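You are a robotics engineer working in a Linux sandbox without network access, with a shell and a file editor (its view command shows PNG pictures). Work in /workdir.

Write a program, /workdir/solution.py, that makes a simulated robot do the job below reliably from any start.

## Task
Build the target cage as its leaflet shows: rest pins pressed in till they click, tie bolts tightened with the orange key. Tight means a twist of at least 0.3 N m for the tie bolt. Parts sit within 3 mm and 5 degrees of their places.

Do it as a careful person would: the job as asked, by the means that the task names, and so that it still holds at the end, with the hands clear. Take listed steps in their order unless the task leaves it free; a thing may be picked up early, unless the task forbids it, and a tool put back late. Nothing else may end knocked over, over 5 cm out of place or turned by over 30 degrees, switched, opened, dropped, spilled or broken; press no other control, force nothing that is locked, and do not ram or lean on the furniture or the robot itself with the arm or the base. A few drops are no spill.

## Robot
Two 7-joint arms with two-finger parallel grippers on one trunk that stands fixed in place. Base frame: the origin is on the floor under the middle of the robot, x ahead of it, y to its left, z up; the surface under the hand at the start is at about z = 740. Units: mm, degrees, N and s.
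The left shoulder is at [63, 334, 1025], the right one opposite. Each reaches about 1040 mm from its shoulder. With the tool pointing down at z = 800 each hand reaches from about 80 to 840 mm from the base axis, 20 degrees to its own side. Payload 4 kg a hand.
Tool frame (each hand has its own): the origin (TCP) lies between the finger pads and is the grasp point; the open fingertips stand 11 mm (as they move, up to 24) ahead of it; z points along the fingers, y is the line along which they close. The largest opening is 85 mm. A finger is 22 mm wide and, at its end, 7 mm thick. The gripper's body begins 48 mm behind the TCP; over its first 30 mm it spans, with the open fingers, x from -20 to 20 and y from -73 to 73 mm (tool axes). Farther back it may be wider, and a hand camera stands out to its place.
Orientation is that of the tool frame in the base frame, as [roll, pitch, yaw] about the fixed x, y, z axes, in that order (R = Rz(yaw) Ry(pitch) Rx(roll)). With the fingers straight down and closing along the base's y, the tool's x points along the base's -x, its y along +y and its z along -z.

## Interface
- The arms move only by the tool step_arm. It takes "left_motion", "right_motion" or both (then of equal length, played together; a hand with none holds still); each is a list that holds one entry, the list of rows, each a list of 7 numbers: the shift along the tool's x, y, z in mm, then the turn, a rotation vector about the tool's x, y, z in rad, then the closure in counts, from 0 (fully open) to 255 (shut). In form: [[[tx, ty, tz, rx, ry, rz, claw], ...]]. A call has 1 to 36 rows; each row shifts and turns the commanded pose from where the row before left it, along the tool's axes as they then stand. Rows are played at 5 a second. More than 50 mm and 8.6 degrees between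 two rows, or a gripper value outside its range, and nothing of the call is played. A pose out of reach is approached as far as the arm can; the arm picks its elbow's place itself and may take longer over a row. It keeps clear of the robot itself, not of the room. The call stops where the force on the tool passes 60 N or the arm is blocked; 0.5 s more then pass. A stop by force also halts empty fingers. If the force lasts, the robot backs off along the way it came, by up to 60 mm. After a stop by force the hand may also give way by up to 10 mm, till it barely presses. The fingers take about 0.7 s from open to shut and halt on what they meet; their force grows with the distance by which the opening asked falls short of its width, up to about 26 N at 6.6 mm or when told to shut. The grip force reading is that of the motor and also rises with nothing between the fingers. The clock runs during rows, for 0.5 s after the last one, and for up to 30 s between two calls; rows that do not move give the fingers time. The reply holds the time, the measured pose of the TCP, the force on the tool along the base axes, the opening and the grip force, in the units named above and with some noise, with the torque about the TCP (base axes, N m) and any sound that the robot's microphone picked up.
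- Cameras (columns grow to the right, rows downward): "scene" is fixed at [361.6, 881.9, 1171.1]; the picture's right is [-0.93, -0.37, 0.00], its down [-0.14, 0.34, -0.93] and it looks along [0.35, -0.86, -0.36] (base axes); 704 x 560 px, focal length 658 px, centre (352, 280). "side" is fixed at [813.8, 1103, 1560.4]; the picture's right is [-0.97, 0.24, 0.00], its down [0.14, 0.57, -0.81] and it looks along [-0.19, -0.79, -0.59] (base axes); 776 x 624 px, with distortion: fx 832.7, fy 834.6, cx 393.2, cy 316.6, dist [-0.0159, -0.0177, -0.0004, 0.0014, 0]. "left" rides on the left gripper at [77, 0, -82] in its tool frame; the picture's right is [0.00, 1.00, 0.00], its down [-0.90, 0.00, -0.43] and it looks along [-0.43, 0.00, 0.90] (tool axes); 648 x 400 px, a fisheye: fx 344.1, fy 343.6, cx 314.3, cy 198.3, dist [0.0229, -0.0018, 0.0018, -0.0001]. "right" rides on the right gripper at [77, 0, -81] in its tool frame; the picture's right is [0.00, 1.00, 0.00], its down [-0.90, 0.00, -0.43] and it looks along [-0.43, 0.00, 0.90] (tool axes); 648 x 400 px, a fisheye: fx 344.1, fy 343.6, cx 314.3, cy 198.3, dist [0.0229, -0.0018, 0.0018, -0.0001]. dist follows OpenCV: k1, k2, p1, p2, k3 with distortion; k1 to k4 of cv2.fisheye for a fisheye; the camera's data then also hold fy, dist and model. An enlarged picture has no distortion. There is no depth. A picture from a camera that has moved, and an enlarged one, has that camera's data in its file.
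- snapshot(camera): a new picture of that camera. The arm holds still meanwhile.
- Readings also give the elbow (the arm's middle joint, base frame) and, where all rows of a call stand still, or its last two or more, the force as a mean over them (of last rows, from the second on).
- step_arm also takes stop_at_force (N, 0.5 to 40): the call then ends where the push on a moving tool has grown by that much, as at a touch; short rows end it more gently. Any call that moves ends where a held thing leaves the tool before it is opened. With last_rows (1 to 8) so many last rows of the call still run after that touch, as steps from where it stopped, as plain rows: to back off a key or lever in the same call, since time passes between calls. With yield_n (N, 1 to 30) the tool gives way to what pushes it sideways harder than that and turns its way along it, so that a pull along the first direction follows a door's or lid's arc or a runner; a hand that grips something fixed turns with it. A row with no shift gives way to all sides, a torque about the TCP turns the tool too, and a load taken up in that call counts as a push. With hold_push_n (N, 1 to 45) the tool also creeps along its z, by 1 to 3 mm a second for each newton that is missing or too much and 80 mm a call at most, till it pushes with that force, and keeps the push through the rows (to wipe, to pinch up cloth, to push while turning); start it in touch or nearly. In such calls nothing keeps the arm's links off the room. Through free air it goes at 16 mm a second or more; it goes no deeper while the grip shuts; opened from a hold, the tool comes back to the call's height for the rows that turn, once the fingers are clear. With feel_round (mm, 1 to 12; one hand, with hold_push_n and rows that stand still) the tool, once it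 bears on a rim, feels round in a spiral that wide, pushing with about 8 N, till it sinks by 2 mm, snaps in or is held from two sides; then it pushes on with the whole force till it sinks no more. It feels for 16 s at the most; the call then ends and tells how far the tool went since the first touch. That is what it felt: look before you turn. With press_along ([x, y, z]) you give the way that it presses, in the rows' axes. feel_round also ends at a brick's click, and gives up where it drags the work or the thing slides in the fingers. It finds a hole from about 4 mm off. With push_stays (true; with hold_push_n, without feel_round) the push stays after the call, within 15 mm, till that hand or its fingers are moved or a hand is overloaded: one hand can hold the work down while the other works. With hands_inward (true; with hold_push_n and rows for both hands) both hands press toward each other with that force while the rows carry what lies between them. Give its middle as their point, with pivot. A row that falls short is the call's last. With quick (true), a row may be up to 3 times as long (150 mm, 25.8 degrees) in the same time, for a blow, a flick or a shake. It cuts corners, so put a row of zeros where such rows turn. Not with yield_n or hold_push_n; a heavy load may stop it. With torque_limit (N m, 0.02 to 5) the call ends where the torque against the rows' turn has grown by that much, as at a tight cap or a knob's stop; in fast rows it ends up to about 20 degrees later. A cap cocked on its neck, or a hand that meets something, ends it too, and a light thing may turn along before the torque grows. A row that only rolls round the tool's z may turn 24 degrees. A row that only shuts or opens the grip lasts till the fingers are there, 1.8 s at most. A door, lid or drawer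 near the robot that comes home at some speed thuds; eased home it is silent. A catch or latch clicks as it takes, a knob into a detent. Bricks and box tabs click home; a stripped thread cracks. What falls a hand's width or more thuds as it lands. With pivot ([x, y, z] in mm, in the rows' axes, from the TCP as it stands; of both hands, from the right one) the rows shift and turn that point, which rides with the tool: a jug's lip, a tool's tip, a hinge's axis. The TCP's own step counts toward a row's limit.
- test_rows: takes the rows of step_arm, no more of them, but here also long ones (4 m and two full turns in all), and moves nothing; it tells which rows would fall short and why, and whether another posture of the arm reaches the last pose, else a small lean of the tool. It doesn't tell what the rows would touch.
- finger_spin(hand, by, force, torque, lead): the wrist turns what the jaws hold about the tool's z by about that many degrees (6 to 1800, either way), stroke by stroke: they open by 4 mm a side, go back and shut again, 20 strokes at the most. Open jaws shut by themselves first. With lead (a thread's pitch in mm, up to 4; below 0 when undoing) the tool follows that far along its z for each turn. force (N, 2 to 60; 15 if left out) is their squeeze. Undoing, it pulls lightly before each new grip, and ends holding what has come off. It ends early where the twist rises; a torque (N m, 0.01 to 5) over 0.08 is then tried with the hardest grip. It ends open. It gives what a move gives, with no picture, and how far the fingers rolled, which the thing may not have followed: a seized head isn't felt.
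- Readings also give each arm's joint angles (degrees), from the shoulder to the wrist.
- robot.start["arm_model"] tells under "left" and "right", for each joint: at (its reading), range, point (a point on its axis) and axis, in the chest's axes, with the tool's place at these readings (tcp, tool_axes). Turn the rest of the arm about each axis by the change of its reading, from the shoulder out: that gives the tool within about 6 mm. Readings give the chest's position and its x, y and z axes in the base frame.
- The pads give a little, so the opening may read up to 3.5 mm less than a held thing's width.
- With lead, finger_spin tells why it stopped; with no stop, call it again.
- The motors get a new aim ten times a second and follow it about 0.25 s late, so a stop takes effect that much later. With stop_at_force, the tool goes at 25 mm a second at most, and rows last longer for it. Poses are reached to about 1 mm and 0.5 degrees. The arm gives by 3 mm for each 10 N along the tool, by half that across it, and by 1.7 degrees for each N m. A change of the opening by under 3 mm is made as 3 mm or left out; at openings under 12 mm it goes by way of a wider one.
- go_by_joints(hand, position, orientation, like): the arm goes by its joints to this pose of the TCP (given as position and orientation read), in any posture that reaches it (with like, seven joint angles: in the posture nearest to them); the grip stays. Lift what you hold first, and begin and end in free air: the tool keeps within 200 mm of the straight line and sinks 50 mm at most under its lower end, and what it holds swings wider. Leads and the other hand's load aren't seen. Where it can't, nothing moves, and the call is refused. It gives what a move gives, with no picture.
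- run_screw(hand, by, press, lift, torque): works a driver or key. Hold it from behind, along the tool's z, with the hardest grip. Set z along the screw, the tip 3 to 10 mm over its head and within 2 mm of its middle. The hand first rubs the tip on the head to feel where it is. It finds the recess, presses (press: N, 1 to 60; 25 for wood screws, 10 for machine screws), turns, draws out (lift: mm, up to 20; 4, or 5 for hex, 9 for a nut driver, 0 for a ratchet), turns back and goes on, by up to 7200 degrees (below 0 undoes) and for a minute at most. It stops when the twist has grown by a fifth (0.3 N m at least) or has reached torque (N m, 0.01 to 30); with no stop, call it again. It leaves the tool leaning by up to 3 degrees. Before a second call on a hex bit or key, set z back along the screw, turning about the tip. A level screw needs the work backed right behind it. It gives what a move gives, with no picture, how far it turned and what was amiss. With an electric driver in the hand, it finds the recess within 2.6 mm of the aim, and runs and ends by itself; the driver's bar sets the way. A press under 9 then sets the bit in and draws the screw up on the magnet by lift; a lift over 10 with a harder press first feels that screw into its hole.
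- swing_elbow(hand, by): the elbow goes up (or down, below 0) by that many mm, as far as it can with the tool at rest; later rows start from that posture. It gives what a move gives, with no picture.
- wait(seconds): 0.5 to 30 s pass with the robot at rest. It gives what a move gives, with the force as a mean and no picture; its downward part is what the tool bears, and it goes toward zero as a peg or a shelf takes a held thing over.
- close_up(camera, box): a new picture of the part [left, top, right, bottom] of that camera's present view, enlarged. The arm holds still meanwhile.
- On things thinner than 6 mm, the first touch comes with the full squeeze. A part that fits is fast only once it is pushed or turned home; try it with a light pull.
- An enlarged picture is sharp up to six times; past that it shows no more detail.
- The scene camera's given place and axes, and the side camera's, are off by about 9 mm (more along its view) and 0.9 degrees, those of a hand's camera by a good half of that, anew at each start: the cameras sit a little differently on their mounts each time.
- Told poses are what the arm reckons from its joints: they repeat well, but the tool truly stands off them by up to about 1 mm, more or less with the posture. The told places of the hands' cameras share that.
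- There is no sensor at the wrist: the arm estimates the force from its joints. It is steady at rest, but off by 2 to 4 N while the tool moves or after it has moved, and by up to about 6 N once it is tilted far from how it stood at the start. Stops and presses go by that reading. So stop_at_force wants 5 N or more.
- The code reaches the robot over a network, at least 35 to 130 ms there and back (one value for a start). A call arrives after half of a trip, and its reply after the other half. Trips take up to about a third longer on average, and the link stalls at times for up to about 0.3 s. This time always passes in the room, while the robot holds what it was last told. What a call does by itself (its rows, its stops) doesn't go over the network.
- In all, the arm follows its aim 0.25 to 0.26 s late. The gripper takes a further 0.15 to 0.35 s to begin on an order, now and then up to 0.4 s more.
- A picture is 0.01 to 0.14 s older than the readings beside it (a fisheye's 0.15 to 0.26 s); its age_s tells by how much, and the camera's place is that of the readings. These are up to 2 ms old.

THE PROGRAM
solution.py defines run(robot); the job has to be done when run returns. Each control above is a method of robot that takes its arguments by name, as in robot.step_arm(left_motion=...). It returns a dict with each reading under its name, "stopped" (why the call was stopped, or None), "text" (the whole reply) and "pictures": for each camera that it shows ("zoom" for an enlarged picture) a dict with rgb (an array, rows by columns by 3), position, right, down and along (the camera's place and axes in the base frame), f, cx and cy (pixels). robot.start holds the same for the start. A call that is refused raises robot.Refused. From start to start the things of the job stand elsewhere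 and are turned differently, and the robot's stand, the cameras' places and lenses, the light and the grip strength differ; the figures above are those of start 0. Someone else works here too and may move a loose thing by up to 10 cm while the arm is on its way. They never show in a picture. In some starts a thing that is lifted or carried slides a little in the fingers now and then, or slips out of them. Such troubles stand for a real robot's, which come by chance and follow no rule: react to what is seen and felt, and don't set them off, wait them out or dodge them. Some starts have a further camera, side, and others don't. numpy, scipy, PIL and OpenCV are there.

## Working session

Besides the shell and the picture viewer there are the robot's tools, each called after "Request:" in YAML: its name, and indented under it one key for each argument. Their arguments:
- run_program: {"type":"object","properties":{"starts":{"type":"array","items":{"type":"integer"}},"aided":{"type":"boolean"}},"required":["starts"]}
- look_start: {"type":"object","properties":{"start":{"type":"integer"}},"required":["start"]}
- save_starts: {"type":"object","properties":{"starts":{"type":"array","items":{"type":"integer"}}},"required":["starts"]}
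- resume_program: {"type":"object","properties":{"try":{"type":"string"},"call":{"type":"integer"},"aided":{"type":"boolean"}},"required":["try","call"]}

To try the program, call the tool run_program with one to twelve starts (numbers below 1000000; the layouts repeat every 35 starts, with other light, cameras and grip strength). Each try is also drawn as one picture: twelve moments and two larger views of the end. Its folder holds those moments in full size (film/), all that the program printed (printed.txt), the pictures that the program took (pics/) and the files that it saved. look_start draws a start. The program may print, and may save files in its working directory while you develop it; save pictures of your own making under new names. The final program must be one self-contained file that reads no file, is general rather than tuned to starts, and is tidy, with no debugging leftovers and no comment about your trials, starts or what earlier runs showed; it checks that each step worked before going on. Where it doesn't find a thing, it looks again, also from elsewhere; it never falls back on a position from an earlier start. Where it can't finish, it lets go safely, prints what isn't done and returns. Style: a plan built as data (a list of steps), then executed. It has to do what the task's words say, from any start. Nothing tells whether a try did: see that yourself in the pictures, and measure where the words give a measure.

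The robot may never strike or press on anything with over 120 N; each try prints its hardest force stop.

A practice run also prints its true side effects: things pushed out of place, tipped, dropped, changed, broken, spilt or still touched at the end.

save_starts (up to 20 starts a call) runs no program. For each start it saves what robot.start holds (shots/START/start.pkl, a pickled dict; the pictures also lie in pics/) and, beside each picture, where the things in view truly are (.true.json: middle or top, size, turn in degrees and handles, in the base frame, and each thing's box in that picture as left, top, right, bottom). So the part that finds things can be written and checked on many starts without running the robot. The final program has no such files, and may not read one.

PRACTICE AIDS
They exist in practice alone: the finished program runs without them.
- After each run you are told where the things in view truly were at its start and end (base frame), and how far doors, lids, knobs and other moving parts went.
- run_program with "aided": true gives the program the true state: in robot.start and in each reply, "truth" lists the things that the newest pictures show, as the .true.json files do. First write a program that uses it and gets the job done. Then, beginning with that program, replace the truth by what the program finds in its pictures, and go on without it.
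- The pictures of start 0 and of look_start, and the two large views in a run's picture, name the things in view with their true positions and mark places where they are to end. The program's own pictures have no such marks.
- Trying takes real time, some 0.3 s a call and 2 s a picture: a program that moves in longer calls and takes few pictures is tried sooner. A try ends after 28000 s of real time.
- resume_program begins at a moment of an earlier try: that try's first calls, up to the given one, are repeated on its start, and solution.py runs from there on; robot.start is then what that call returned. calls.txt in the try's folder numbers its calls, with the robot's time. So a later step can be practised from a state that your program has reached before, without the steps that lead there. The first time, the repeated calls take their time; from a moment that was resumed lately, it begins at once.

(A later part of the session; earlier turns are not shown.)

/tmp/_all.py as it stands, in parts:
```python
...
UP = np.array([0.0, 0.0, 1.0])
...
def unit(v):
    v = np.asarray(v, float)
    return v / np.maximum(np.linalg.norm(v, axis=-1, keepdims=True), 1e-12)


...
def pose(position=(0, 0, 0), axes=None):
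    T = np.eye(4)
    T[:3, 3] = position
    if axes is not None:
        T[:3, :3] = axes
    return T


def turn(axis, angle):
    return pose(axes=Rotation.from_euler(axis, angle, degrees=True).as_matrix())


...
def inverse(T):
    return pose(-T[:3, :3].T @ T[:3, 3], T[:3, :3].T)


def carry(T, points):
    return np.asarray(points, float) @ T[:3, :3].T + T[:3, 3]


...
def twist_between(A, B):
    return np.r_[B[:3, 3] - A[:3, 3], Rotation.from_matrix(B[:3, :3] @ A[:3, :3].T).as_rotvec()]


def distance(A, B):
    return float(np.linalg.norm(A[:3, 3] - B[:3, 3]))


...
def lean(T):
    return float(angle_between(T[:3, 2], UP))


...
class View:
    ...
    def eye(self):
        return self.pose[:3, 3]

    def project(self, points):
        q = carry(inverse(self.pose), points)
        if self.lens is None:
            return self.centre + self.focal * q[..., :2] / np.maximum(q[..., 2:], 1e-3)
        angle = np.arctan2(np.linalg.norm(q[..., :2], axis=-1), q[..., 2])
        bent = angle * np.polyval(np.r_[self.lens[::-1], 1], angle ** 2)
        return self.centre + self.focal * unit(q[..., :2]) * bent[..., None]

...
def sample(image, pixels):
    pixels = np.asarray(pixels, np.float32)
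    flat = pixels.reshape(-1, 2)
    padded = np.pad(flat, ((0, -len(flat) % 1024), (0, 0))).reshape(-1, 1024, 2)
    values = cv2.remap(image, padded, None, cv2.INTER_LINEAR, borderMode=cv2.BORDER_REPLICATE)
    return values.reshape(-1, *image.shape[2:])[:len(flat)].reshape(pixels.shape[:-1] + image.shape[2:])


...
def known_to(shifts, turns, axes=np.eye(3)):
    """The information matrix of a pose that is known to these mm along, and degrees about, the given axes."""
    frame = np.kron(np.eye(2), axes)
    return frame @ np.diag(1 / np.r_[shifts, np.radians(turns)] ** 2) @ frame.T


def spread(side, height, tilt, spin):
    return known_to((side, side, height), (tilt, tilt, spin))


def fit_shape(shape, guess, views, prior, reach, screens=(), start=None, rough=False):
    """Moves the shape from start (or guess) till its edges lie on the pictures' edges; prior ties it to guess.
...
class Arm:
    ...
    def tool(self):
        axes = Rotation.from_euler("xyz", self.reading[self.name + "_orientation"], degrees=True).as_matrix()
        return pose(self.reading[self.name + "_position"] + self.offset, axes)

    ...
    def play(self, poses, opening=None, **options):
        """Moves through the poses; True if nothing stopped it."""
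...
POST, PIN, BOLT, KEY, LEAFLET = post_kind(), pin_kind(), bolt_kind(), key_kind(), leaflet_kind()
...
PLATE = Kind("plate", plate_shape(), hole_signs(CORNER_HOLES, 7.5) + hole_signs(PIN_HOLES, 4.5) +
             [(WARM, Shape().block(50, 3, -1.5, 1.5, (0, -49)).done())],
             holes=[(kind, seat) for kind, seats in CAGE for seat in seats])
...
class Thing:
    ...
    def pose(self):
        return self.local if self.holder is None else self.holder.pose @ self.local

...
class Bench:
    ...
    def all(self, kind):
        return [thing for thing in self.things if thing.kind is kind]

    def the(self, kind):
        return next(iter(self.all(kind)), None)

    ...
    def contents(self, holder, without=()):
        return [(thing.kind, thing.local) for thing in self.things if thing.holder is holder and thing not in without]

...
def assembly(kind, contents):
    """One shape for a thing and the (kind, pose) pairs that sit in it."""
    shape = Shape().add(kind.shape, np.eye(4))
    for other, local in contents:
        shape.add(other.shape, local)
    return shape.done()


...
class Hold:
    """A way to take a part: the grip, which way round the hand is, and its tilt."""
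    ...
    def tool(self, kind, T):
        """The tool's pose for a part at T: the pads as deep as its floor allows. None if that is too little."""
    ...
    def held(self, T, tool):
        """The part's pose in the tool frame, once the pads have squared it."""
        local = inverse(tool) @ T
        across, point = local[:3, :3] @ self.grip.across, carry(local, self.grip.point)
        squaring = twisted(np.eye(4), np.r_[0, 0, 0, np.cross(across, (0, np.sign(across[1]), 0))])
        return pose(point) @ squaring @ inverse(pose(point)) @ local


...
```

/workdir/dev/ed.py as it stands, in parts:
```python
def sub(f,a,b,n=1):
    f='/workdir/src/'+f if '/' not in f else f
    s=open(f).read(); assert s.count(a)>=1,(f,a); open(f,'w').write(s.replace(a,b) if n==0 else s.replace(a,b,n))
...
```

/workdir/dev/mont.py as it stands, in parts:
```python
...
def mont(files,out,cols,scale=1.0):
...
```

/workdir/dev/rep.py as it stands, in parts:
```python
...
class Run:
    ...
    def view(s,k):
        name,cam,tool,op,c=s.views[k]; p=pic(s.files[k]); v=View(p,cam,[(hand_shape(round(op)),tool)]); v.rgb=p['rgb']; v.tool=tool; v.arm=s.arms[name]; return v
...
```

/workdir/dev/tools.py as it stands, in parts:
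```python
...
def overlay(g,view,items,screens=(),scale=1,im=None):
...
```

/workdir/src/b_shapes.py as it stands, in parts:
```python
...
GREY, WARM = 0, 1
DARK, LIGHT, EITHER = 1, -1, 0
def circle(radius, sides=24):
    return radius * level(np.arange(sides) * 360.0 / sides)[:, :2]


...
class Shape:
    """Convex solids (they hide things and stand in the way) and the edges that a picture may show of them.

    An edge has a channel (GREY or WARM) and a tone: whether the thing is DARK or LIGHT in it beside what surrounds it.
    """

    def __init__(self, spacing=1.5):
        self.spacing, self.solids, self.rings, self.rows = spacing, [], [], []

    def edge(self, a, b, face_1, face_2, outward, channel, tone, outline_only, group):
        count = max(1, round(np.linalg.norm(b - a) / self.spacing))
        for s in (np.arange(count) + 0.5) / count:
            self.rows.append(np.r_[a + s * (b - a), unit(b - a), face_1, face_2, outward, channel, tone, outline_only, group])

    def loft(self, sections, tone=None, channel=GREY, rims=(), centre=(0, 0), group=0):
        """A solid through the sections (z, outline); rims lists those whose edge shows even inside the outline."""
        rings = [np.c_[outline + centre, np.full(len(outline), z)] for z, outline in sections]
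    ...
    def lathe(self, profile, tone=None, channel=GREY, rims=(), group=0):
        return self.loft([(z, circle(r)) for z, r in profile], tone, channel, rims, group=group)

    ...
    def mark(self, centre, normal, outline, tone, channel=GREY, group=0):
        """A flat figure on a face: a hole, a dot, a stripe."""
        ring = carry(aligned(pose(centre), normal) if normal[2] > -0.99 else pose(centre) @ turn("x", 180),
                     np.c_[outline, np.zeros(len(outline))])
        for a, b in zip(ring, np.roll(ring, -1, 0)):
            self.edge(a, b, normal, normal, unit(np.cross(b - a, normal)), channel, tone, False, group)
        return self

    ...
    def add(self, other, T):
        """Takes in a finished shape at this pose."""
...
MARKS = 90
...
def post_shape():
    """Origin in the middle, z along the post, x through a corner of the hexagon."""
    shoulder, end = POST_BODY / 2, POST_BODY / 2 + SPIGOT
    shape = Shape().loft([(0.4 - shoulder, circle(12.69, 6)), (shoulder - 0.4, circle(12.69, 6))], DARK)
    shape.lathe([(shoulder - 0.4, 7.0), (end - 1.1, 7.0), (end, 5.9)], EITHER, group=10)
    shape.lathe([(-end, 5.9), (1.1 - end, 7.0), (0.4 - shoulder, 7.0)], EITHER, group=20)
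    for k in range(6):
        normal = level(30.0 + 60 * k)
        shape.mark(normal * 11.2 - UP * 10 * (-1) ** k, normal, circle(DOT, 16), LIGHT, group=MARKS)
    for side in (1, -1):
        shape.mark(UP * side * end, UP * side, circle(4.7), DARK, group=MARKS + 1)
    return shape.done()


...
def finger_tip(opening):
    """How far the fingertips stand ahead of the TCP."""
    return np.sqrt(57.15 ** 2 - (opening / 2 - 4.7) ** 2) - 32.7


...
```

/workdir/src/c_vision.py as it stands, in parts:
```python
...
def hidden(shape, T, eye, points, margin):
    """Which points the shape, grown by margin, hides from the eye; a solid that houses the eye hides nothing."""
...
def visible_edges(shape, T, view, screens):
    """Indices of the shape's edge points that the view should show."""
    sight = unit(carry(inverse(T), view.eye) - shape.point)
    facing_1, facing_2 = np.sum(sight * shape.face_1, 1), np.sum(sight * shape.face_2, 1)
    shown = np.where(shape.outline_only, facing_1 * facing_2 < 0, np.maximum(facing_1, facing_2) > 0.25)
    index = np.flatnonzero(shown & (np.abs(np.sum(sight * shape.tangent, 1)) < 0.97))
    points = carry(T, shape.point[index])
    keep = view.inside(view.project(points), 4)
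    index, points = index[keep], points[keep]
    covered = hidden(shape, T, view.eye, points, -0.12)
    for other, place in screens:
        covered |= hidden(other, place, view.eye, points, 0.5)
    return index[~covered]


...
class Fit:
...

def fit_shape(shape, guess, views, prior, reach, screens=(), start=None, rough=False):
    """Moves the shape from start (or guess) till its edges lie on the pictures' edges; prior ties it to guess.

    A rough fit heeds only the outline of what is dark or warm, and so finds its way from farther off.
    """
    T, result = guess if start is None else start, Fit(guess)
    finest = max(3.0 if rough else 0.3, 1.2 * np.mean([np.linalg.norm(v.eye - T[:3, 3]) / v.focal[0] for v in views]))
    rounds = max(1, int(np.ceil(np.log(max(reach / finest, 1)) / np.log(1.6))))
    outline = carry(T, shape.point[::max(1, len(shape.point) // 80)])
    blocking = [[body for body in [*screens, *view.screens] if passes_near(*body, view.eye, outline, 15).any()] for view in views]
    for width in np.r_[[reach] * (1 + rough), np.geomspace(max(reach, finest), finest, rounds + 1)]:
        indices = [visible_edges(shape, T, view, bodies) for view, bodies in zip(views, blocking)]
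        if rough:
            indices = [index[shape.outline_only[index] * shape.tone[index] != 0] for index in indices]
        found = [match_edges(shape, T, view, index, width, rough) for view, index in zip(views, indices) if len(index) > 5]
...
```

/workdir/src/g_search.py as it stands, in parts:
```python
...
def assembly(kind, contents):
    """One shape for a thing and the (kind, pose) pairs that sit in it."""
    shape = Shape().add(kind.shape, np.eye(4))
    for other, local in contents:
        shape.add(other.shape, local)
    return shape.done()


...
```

View /workdir/v/a.png

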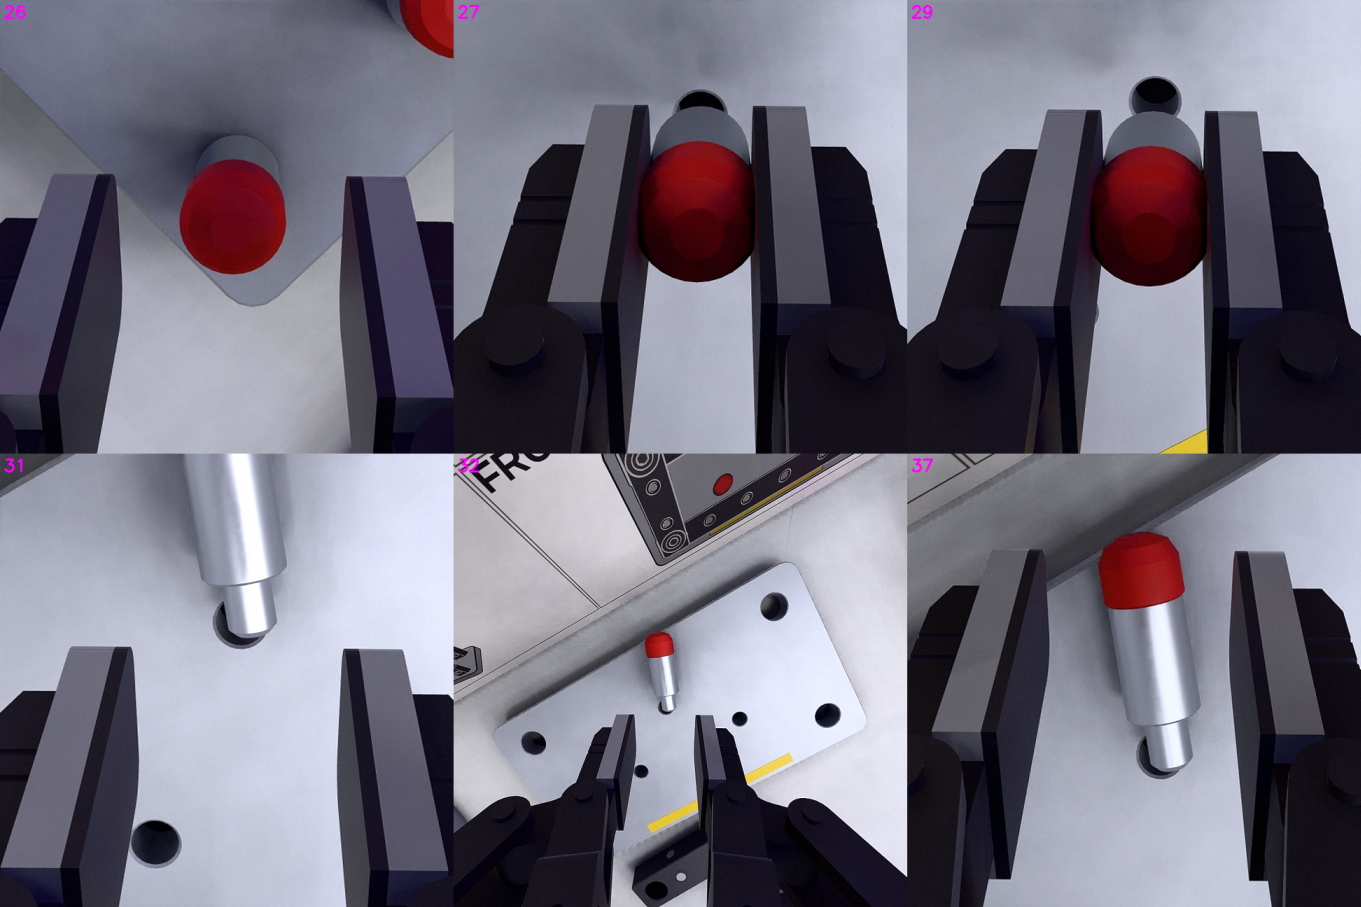

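```bash
cd /workdir/dev; cat > t13.py <<'E'
from rep import *
r=Run('018_start24'); b=r.b; pl=b.the(PLATE)
ims=[]
for k in (63,64,74,75,62,73):
    v=r.view(k); sh=assembly(PLATE,b.contents(pl))
    fit=fit_shape(sh,pl.pose,[v],spread(3,.7,.25,2),4.0)
    print(k,fit.merit,fit.count,fit.support,fit.mark_support)
    ims.append(overlay(v,[(sh,fit.pose)]))
mont(ims,'/workdir/v/a.png',3,.7)
E
python3 t13.py
```

```text
63 0.038281249999999996 7 0.21875 0.21875
64 0.6647934834988886 327 0.6252390057361377 0.7439024390243902
74 0.01953125 5 0.15625 0.15625
75 0.7502903944916489 422 0.7947269303201506 0.6614173228346457
62 0.0 0 0.0 0.0
73 0.0 0 0.0 0.0
```

View /workdir/v/a.png

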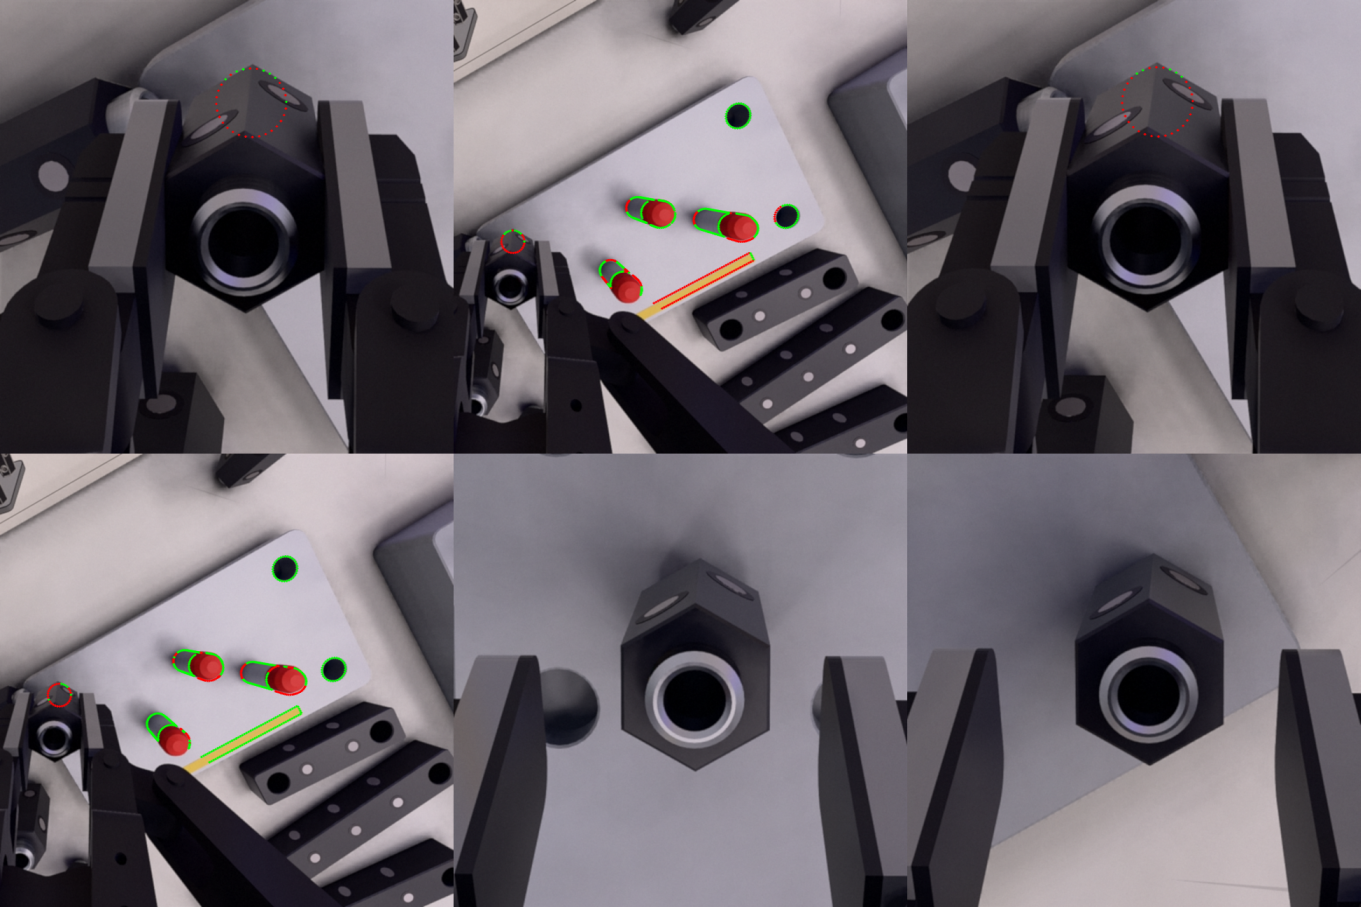

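```bash
cd /workdir; sed -n 185,196p runs/018_start0/calls.txt | cut -c1-250; ls runs/018_start0 | head -20; ls runs/018_start0/pics | sed -n 1,12p; python3 -c "
import json,glob
f=sorted(glob.glob('shots/0/pics/*right*.true.json')+glob.glob('shots/0/*right*.true.json'))[0]; print(open(f).read()[:900])"; cat dev/lay.py | head -12
```

```text
185 309.7 s step_arm
186 310.9 s step_arm
187 311.1 s test_rows
188 315.2 s step_arm
189 315.3 s close_up
190 321.8 s close_up
191 323.3 s step_arm
192 325.3 s step_arm
193 326.5 s step_arm
194 328.4 s step_arm
195 329.6 s step_arm
196 332.0 s step_arm
bench.pkl
calls.txt
ck118.pkl
ck138.pkl
ck158.pkl
ck178.pkl
ck201.pkl
ck241.pkl
ck311.pkl
film
film.png
log.txt
pics
printed.txt
solution.py
000_left.json
000_left.png
000_right.json
000_right.png
000_scene.json
000_scene.png
000_side.json
000_side.png
007_zoom.json
007_zoom.png
010_zoom.json
010_zoom.png
{"time_s": 0.0, "things": [{"name": "cage base plate", "centre": [682.0, 91.0, 747.0], "size": [200.0, 110.0, 14.0], "yaw": -93.0, "tilt": 0, "foot_top_z": [740.0, 754.0], "box": [347, 222, 482, 292]}, {"name": "hexagon post", "centre": [519.0, 254.0, 770.0], "size": [25.0, 22.0, 59.0], "yaw": 64.0, "tilt": 0, "foot_top_z": [740.0, 799.0], "box": [525, 155, 554, 183]}, {"name": "hexagon post", "centre": [672.0, 238.0, 770.0], "size": [25.0, 22.0, 59.0], "yaw": -144.0, "tilt": 0, "foot_top_z": [740.0, 799.0], "box": [490, 244, 518, 274]}, {"name": "hexagon post", "centre": [497.0, 368.0, 770.0], "size": [25.0, 22.0, 59.0], "yaw": 132.0, "tilt": 0, "foot_top_z": [740.0, 799.0], "box": [582, 147, 611, 173]}, {"name": "hexagon post", "centre": [565.0, 256.0, 751.0], "size": [25.0, 22.0, 59.0], "yaw": -15.0, "tilt": 90, "foot_top_z": [735.0, 767.0], "box": [510, 182, 542, 204]}, {"name":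 "hex
from tools import *
load(globals(),'c')
import json
def things(n):
    out={}
    for c in ('scene','side','left','right'):
        f=f'/workdir/shots/{n}/pics/000_{c}.true.json'
        if os.path.exists(f):
            for t in json.load(open(f))['things']: out[(t['name'],tuple(t['centre']))]=t
    return list(out.values())
if __name__=='__main__':
    ims=[]
```

```bash
cd /workdir; cut -c1-170 runs/018_start24/log.txt | grep -v test_rows | sed 's/^\[ *[0-9]*| *[0-9]*|/[/' | sed -n 5,42p; cut -c1-170 runs/018_start0/log.txt | grep -v test_rows | sed 's/^\[ *[0-9]*| *[0-9]*|/[/' | sed -n 3,26p
```

```text
[t124|c94|v25] seat left [-0.1, -0.2, 0.0] [-0.04, 0.0, 0.02] plate [711.0, 54.5, 754.3] -89.3 0.07 off [0.6, -0.4, 0.2] [0.5, 0.6, 0.3]
[t124|c94|v25] STEP leaflet step 2: rest pin 1 of 3
[t130|c98|v26] take rest pin left 20.0 0.91 55 [0.76, -0.29, 0.04, -0.32, -0.13, 0.26]
[t136|c101|v26] grip 14.8 [-0.17, 0.07, 0.56]
[t141|c105|v27] load rest pin 0.86 76 [0.32, 0.16, 0.15, -0.36, 0.18, -0.13]
[t141|c106|v28] holder plate 0.91 183 [-0.02, 0.5, 0.54] -89.22 0.03
[t148|c109|v28]   ! step_arm snap None
[t148|c109|v28] lower (0, 0) 10.0 4.39 -0.31 [0.5, -0.85] [-2.1, 2.2, 10.8] snap
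[t151|c114|v30] holder plate 0.91 210 [-0.07, -0.29, 0.42] -89.18 0.08
[t151|c114|v30] inspect rest pin 0.92 57 [0.84, -0.08, 0.02, 0.17, 0.17, 0.68]
[t151|c114|v30] STEP leaflet step 2: rest pin 2 of 3
[t156|c118|v31] take rest pin left 15.0 0.71 66 [1.05, -0.38, 0.02, -0.12, -0.04, 0.63]
[t162|c121|v31] grip 14.8 [0.04, 0.37, 0.83]
[t167|c125|v32] load rest pin 0.87 78 [-0.06, -0.01, -0.06, -0.08, 0.11, -0.02]
[t167|c126|v33] holder plate 0.79 250 [-0.04, -0.1, 0.34] -89.21 0.03
[t174|c129|v33]   ! step_arm snap None
[t174|c129|v33] lower (0, 0) 10.0 4.97 -0.23 [0.18, -0.74] [-2.3, 0.4, 11.8] snap
[t178|c134|v35] holder plate 0.77 251 [0.03, 0.09, 0.35] -89.26 0.04
[t178|c134|v35] inspect rest pin 0.93 97 [0.52, 0.35, 0.05, -0.48, -0.3, 0.71]
[t178|c134|v35] STEP leaflet step 2: rest pin 3 of 3
[t183|c138|v36] take rest pin left 20.0 0.78 43 [1.47, -0.33, 0.03, -0.07, -0.02, 0.53]
[t189|c141|v36] grip 14.8 [-0.22, 0.64, 0.17]
[t194|c145|v37] load rest pin 0.82 65 [0.05, 0.05, 0.01, -0.24, -0.13, -0.09]
[t194|c146|v38] holder plate 0.68 272 [0.56, 0.08, 0.31] -89.48 0.11
[t200|c149|v38]   ! step_arm snap None
[t200|c149|v38] lower (0, 0) 10.0 5.92 -0.08 [0.68, -1.14] [-2.9, 1.9, 11.2] snap
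[t204|c154|v40] holder plate 0.72 307 [-0.18, -0.2, 0.37] -89.39 0.11
[t204|c154|v40] inspect rest pin 0.84 49 [1.07, 0.08, 0.0, -0.22, -0.15, 0.39]
[t204|c154|v40] STEP leaflet step 3: post 1 of 4
[t210|c160|v41] take post left 20.0 0.74 87 [0.04, -0.57, -0.19, -0.21, 0.01, 4.79]
[t216|c163|v41] grip 22.0 [-0.81, 0.6, 0.32]
[t221|c167|v42] load post 0.8 65 [-5.24, 0.09, 4.88, 0.2, -1.97, 0.09]
[t221|c168|v43] holder plate 0.52 278 [-0.18, -0.14, 0.28] -89.43 0.05
[t221|c168|v43] TROUBLE the plate is not where it was
[t226|c172|v44] load post 0.77 59 [-1.09, 0.03, -0.95, 0.05, -3.68, 0.03]
[t226|c173|v45] holder post stand 0.65 114 [1.01, -0.44, 0.54] -0.16 0.11
[t229|c176|v46] load post 0.78 61 [0.02, 0.0, 0.01, -0.02, -0.06, -0.01]
[t229|c177|v47] holder post stand 0.74 108 [0.36, -0.16, 0.32] -0.16 0.06
[t92|c76|v19] review 10 False {'rest pin': 1, 'post': 1}
[t92|c76|v19] review 10 True {'rest pin': 1, 'post': 1}
[t141|c87|v22] review 13 True {'rest pin': 1}
[t183|c98|v25] review 16 True {}
[t200|c107|v28] seat right [0.0, -1.8, 0.7] [-0.3, 0.03, -0.22] plate [681.1, 89.5, 754.1] -93.1 0.1 off [0.0, 0.0, 0.0] [0.7, 0.9, 0.5]
[t218|c118|v31] seat left [0.2, 0.3, 0.0] [0.05, -0.04, -0.05] plate [680.7, 89.6, 754.6] -92.5 0.06 off [-1.6, -0.2, 1.9] [0.8, 0.7, 0.6]
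[t218|c118|v31] STEP leaflet step 2: rest pin 1 of 3
[t225|c122|v32] take rest pin left 15.0 0.7 68 [-1.1, -1.09, 0.02, 0.05, 0.23, 0.86]
[t231|c125|v32] grip 14.7 [-0.0, 0.42, -0.65]
[t236|c129|v33] load rest pin 0.73 73 [-0.42, 0.11, -0.28, -0.19, -0.53, -0.06]
[t236|c130|v34] holder plate 0.91 175 [-0.94, -0.78, 0.12] -92.36 0.01
[t244|c133|v34]   ! step_arm snap None
[t244|c133|v34] lower (0, 0) 10.0 5.61 0.51 [0.98, 0.5] [-0.3, 1.7, 13.8] snap
[t247|c138|v36] holder plate 0.87 143 [0.09, -0.23, -0.01] -92.38 0.01
[t247|c138|v36] inspect rest pin 0.84 75 [0.74, -0.32, -0.0, 0.12, 0.27, 0.94]
[t247|c138|v36] STEP leaflet step 2: rest pin 2 of 3
[t252|c142|v37] take rest pin left 10.0 0.75 79 [-0.73, -1.31, 0.04, -0.2, 0.38, 0.91]
[t257|c145|v37] grip 14.7 [0.17, 0.18, -0.02]
[t262|c149|v38] load rest pin 0.85 87 [-0.37, 0.17, -0.13, -0.19, -0.51, -0.03]
[t262|c150|v39] holder plate 0.78 246 [0.35, 0.53, 0.1] -92.47 0.01
[t269|c153|v39]   ! step_arm snap None
[t269|c153|v39] lower (0, 0) 10.0 5.54 0.24 [0.72, 0.44] [0.2, 1.3, 14.8] snap
[t273|c158|v41] holder plate 0.76 251 [0.2, -0.24, 0.21] -92.42 0.02
[t273|c158|v41] inspect rest pin 0.97 105 [0.33, -0.07, 0.09, -0.2, -0.32, 1.35]
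```

```bash
cd /workdir/dev; cat > t14.py <<'E'
from rep import *
cases=[('018_start24',42,POST,20),('018_start24',63,POST,20),('018_start0',48,POST,15),('018_start0',53,POST,25),('018_start1',27,PIN,20),('018_start0',43,PIN,15)]
def nominal(v,kind,tilt):
    out=[]
    for g in (kind.grips[1],kind.grips[3]) if kind is POST else kind.grips[:1]:
        h=Hold(g,90,tilt); T=np.eye(4); tool=h.tool(kind,T); out.append(v.tool@h.held(T,tool))
    return out
if __name__=='__main__':
  ims=[]
  for run,k,kind,tilt in cases:
    r=Run(run); v=r.view(k)
    prior=known_to((1.5,.3,1.5),(.7,3,.7),v.tool[:3,:3])
    fs=[(fit_shape(kind.shape,T,[v],prior,2.0),T) for T in nominal(v,kind,tilt)]
    f,T=max(fs,key=lambda a:a[0].merit)
    print(run,k,round(f.merit,2),f.count,round(f.support,2),round(f.mark_support,2),twist_between(inverse(v.tool)@T,inverse(v.tool)@f.pose)*(1,1,1,57,57,57))
    v.rgb=(255*(v.rgb/255.)**.6).astype(np.uint8)
    ims.append(overlay(v,[(kind.shape,f.pose)])[:480,100:560])
  mont(ims,'/workdir/v/a.png',3,1)
E
python3 t14.py
```

```text
018_start24 42 0.58 65 0.62 0.5 [0.82 0.14 0.9  0.06 0.24 0.01]
018_start24 63 0.57 65 0.61 0.5 [-0.22  0.15 -0.09 -0.06  0.58 -0.01]
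018_start0 48 0.31 40 0.32 0.28 [ 0.62  0.02  0.57 -0.01  0.45 -0.04]
018_start0 53 0.42 37 0.43 0.5 [ 0.09  0.   -0.17  0.16 -0.92  0.04]
018_start1 27 0.7 71 0.76 0.58 [0.92 0.05 0.76 0.02 1.47 0.  ]
018_start0 43 0.7 72 0.75 0.6 [ 0.03  0.1   0.01 -0.23 -0.65 -0.07]
```

View /workdir/v/a.png

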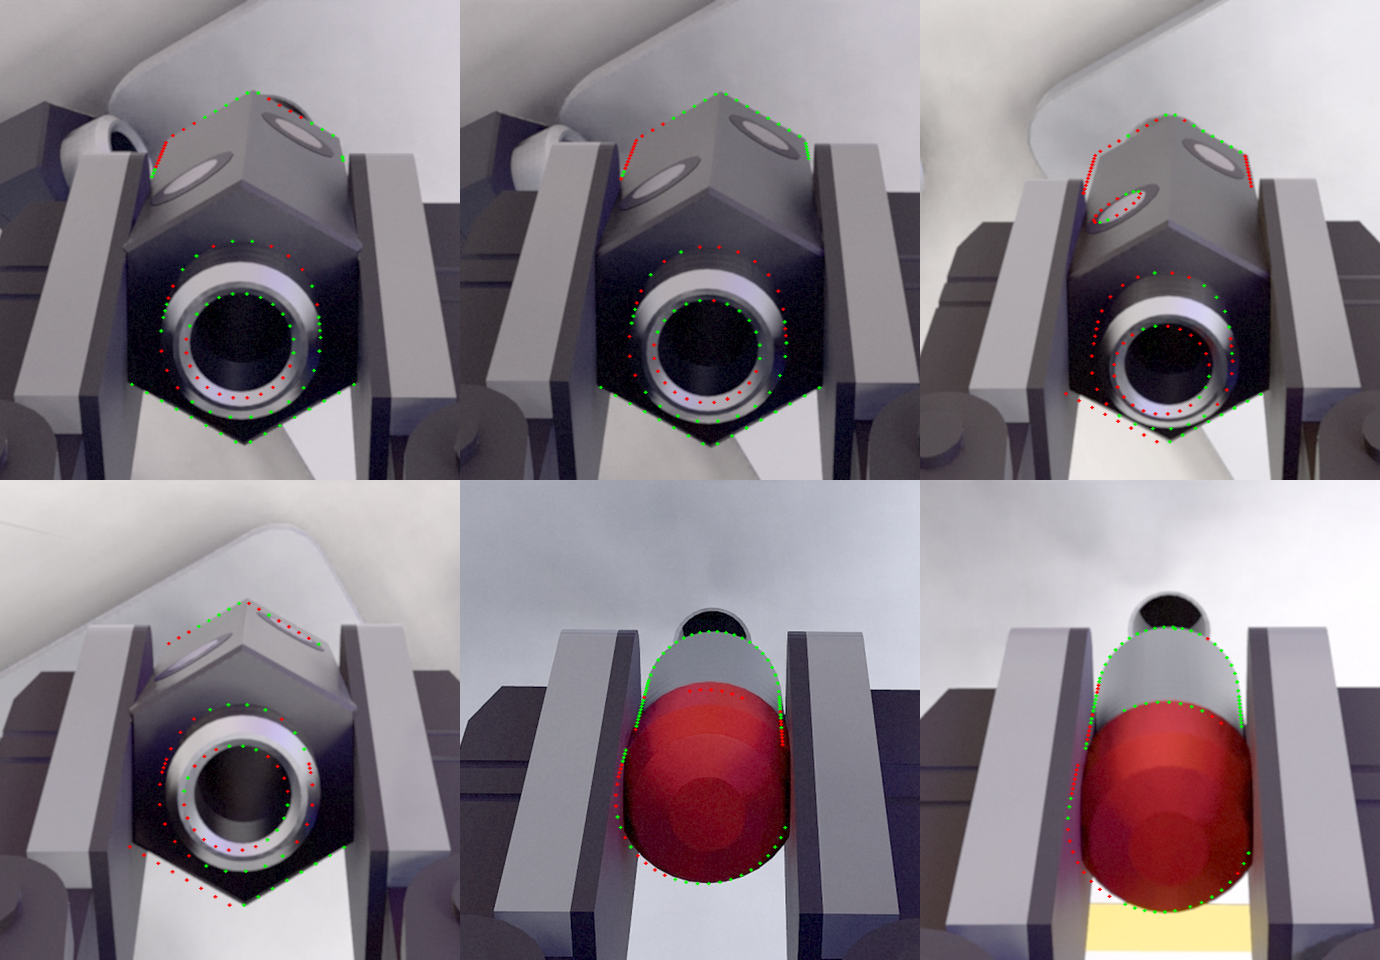

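```bash
cd /workdir/dev; cat > t15.py <<'E'
from t14 import *
ims=[]
for run,k,kind,tilt in cases[:4]:
    r=Run(run); v=r.view(k)
    prior=known_to((1.5,1.5,.7),(.7,1,.7),v.tool[:3,:3])
    fs=[(fit_shape(kind.shape,T,[v],prior,2.0),T) for T in nominal(v,kind,tilt)]
    f,T=max(fs,key=lambda a:a[0].merit)
    print(run,k,round(f.merit,2),f.count,twist_between(inverse(v.tool)@T,inverse(v.tool)@f.pose)*(1,1,1,57,57,57))
    g=np.mgrid[-9:9:.04,-9:9:.04]; P=np.stack([g[1],g[0],np.full(g[0].shape,29.5)],-1)
    im=sample((255*(v.rgb/255.)**.6).astype(np.uint8),v.project(carry(f.pose,P)))[...,::-1].copy()
    for rad in (4,5,6,7): cv2.ellipse(im,(225,225),(int(rad/.04),)*2,0,0,20,(0,255,0),1);cv2.ellipse(im,(225,225),(int(rad/.04),)*2,0,90,110,(0,255,0),1);cv2.ellipse(im,(225,225),(int(rad/.04),)*2,0,180,200,(0,255,0),1);cv2.ellipse(im,(225,225),(int(rad/.04),)*2,0,270,290,(0,255,0),1)
    ims.append(im)
r=Run('018_start1'); v=r.view(37); p=[t for t in Run('018_start1','ck146.pkl').b.all(PIN) if t.holder is None][0]; r=Run('018_start1'); v=r.view(42)
f=fit_shape(PIN.shape,p.pose,[v],spread(3,.5,2,8),3.); print(f.merit,p.pose[:3,3],lean(p.pose)); ims.append(overlay(v,[(PIN.shape,f.pose)])[50:500,100:550])
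f=fit_shape(PIN.shape,p.pose,[v],spread(3,2,5,8),3.); print(f.merit,f.pose[:3,3],lean(f.pose)); ims.append(overlay(v,[(PIN.shape,f.pose)])[50:500,100:550])
mont(ims,'/workdir/v/a.png',3,1)
E
python3 t15.py
```

```text
018_start24 42 0.58 62 [ 1.22  0.2   0.36 -0.01  0.09 -0.01]
018_start24 63 0.65 73 [-0.06  0.32 -0.04  0.21  0.02  0.04]
018_start0 48 0.6 83 [ 0.68  0.68  0.21  0.   -0.13 -0.01]
018_start0 53 0.71 77 [ 0.13  0.65  0.24  0.12 -0.39  0.03]
0.44081206150171665 [770.08  -3.41 761.88] 91.1765602513946
0.43648305717271235 [769.39  -3.88 762.05] 91.25214739626215
```

View /workdir/v/a.png

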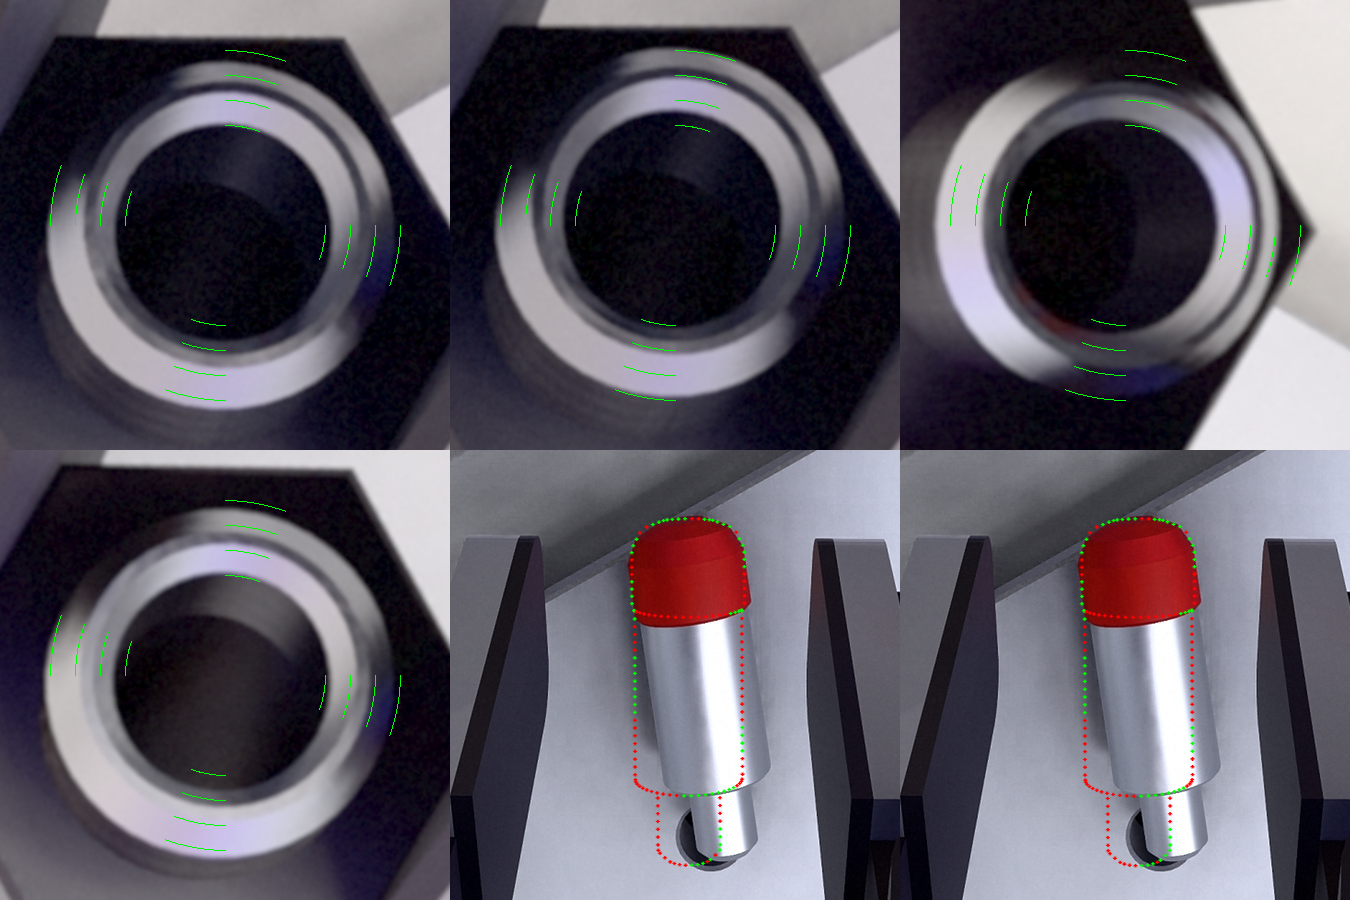

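```bash
cd /workdir/dev; cat ed.py; cat > /tmp/p.py <<'E'
from ed import *
sub('b_shapes.py','''        shape.mark(UP * side * end, UP * side, circle(4.7), DARK, group=MARKS + 1)''','''        shape.mark(UP * side * (end - 1.0), UP * side, circle(4.3), DARK, group=MARKS + 1)''')
sub('b_shapes.py','''    shape.lathe([(shoulder - 0.4, 7.0), (end - 1.1, 7.0), (end, 5.9)], EITHER, group=10)
    shape.lathe([(-end, 5.9), (1.1 - end, 7.0), (0.4 - shoulder, 7.0)], EITHER, group=20)''','''    shape.lathe([(shoulder - 0.4, 6.95), (end - 1.2, 6.95), (end, 5.75)], EITHER, rims=(1,), group=10)
    shape.lathe([(-end, 5.75), (1.2 - end, 6.95), (0.4 - shoulder, 6.95)], EITHER, rims=(1,), group=20)''')
sub('c_vision.py','''    shown = np.where(shape.outline_only, facing_1 * facing_2 < 0, np.maximum(facing_1, facing_2) > 0.25)
''','''    grazing = np.clip(1.5 * distance(view.pose, T) / view.focal[0], 0.12, 0.25)
    shown = np.where(shape.outline_only, facing_1 * facing_2 < 0, np.maximum(facing_1, facing_2) > grazing)
''')
sub('c_vision.py','''    covered = hidden(shape, T, view.eye, points, -0.12)''','''    covered = hidden(shape, T, view.eye, points + 1.5 * unit(view.eye - points), -0.12)''')
sub('c_vision.py','''def fit_shape(shape, guess, views, prior, reach, screens=(), start=None, rough=False):
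    """Moves the shape from start (or guess) till its edges lie on the pictures' edges; prior ties it to guess.

    A rough fit heeds only the outline of what is dark or warm, and so finds its way from farther off.
    """
    T, result = guess if start is None else start, Fit(guess)
    finest = max(3.0 if rough else 0.3, 1.2''','''def fit_shape(shape, guess, views, prior, reach, screens=(), rough=False):
    """Moves the shape till its edges lie on the pictures' edges; prior ties it to the guess.

    A rough fit heeds only the outline of what is dark or warm, and so finds its way from farther off.
    """
    T, result = guess, Fit(guess)
    finest = max(3.0 if rough else shape.play, 1.2''')
sub('b_shapes.py','''    An edge has a channel (GREY or WARM) and a tone: whether the thing is DARK or LIGHT in it beside what surrounds it.
    """

    def __init__(self, spacing=1.5):
        self.spacing, self.solids, self.rings, self.rows = spacing, [], [], []''','''    An edge has a channel (GREY or WARM) and a tone: whether the thing is DARK or LIGHT in it beside what surrounds it.
    It is known by points at the given spacing, and the true edge may lie off them by the given play.
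    """

    def __init__(self, spacing=1.5, play=0.35):
        self.spacing, self.play, self.solids, self.rings, self.rows = spacing, play, [], [], []''')
sub('g_search.py','''    shape = Shape().add(kind.shape, np.eye(4))''','''    shape = Shape(play=0.9).add(kind.shape, np.eye(4))''')
E
python3 /tmp/p.py 2>&1 || PYTHONPATH=. python3 /tmp/p.py; grep -n "start=" ../src/*.py | head
cat > t16.py <<'E'
from t14 import *
cases+=[('018_start24',74,POST,20),('018_start24',27,PIN,20),('018_start24',32,PIN,15),('018_start24',37,PIN,20),('018_start0',33,PIN,15),('018_start0',38,PIN,10)]
ims=[]
for run,k,kind,tilt in cases:
    r=Run(run); v=r.view(k); tool=v.tool; pivot=pose((0,0,finger_tip(22)-8))
    def ff(T,reach): return fit_shape(kind.shape,T,[v],known_to((reach/2,.8,reach/2),(.7,reach,.7),tool[:3,:3]),reach)
    f,T=max([(ff(T,2.5),T) for T in nominal(v,kind,tilt)],key=lambda a:a[0].count); held=inverse(tool)@T
    alt=[ff(tool@pose((x,0,z))@pivot@turn('y',s)@inverse(pivot)@held,4.) for s in (0,-6,6) for x in (0,-5,5) for z in (0,-5,5)]
    print(run,k,round(f.merit,2),f.count,twist_between(held,inverse(tool)@f.pose)*(1,1,1,57,57,57))
    for g in sorted([g for g in alt if distance(g.pose,f.pose)>2],key=lambda g:-g.merit*g.count)[:2]: print('      alt',round(g.merit,2),g.count,twist_between(held,inverse(tool)@g.pose)*(1,1,1,57,57,57))
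    v.rgb=(255*(v.rgb/255.)**.6).astype(np.uint8)
    ims.append(overlay(v,[(kind.shape,f.pose)])[:480,100:560])
mont(ims[:6],'/workdir/v/a.png',3,1)
E
python3 t16.py
```

```text
def sub(f,a,b,n=1):
    f='/workdir/src/'+f if '/' not in f else f
    s=open(f).read(); assert s.count(a)>=1,(f,a); open(f,'w').write(s.replace(a,b) if n==0 else s.replace(a,b,n))
def cut(f,a,b,new):
    f='/workdir/src/'+f if '/' not in f else f
    s=open(f).read(); i=s.index(a); j=s.index(b,i) if b else len(s); open(f,'w').write(s[:i]+new+s[j:])
Traceback (most recent call last):
  File "/tmp/p.py", line 1, in <module>
    from ed import *
ModuleNotFoundError: No module named 'ed'
018_start24 42 0.88 115 [ 1.06  0.21  0.65  0.02  0.1  -0.03]
      alt 0.66 86 [-1.11  0.13  4.19  0.01  0.35 -0.01]
      alt 0.6 66 [-5.52  0.06  4.51  0.02 -5.98  0.01]
018_start24 63 0.86 116 [-0.06  0.19 -0.26 -0.02  0.45 -0.03]
      alt 0.61 84 [-3.77  0.05  5.49 -0.03  1.11 -0.01]
      alt 0.56 67 [ 4.12 -0.33 -5.35 -0.03 -1.32 -0.03]
018_start0 48 0.9 146 [ 0.53  0.62  0.48  0.02 -0.11 -0.03]
      alt 0.69 119 [-1.55  0.44  4.15  0.05  0.46  0.02]
      alt 0.52 86 [ 4.79 -0.06 -5.06 -0.07 -1.84 -0.02]
018_start0 53 0.97 100 [ 0.23  0.6   0.17  0.14 -0.64 -0.  ]
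      alt 0.62 59 [-6.74  0.01  3.64  0.14 -6.92  0.04]
      alt 0.66 56 [-4.49  0.18  0.45  0.31 -7.23  0.14]
018_start1 27 0.76 76 [1.01 0.22 0.83 0.01 1.2  0.  ]
      alt 0.91 80 [ 3.59  0.23 -1.31  0.02 -0.64  0.01]
      alt 0.88 74 [ 5.61  0.29 -4.04 -0.01 -1.1  -0.  ]
018_start0 43 0.9 85 [ 0.13  0.51 -0.02  0.1  -0.65  0.03]
      alt 0.7 76 [-3.24  0.4   3.34  0.02  6.03  0.01]
      alt 0.66 75 [-4.72  0.3   4.84  0.01  2.03  0.  ]
018_start24 74 0.89 119 [ 0.15  0.19 -0.45 -0.19  0.04 -0.01]
      alt 0.73 60 [-0.7   0.13 -4.69  0.03 -7.12  0.01]
      alt 0.65 56 [-5.26  0.12 -0.41  0.03 -8.01  0.01]
018_start24 27 0.9 83 [ 0.71  0.21  0.32 -0.15  0.16 -0.06]
      alt 0.76 79 [-1.49  0.02  3.75 -0.07 -0.12 -0.03]
      alt 0.62 69 [-2.38  0.06  3.45 -0.08  5.87 -0.03]
018_start24 32 0.86 83 [ 0.45  0.27  0.16 -0.16 -0.07 -0.04]
      alt 0.71 87 [-4.47  0.08  5.05 -0.02  2.11 -0.01]
      alt 0.64 78 [-5.36  0.11  5.57 -0.09  5.6  -0.02]
018_start24 37 0.89 76 [ 0.64  0.32  0.39 -0.17 -0.03 -0.06]
      alt 0.72 73 [-1.5   0.13  3.96 -0.1  -0.65 -0.04]
      alt 0.65 65 [ 4.89  0.11 -5.17 -0.01 -0.3  -0.  ]
018_start0 33 0.83 83 [-0.27  0.4  -0.41 -0.02 -0.51 -0.01]
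      alt 0.62 72 [-4.51  0.24  5.3   0.02  0.37  0.01]
      alt 0.6 69 [ 5.55  0.31 -5.18 -0.08 -5.12 -0.02]
018_start0 38 0.96 98 [-0.26  0.56 -0.32 -0.06 -0.31 -0.01]
      alt 0.67 81 [-5.12  0.26  4.54  0.06  2.09  0.01]
      alt 0.6 68 [-6.14  0.29  5.   -0.01  5.65 -0.  ]
```

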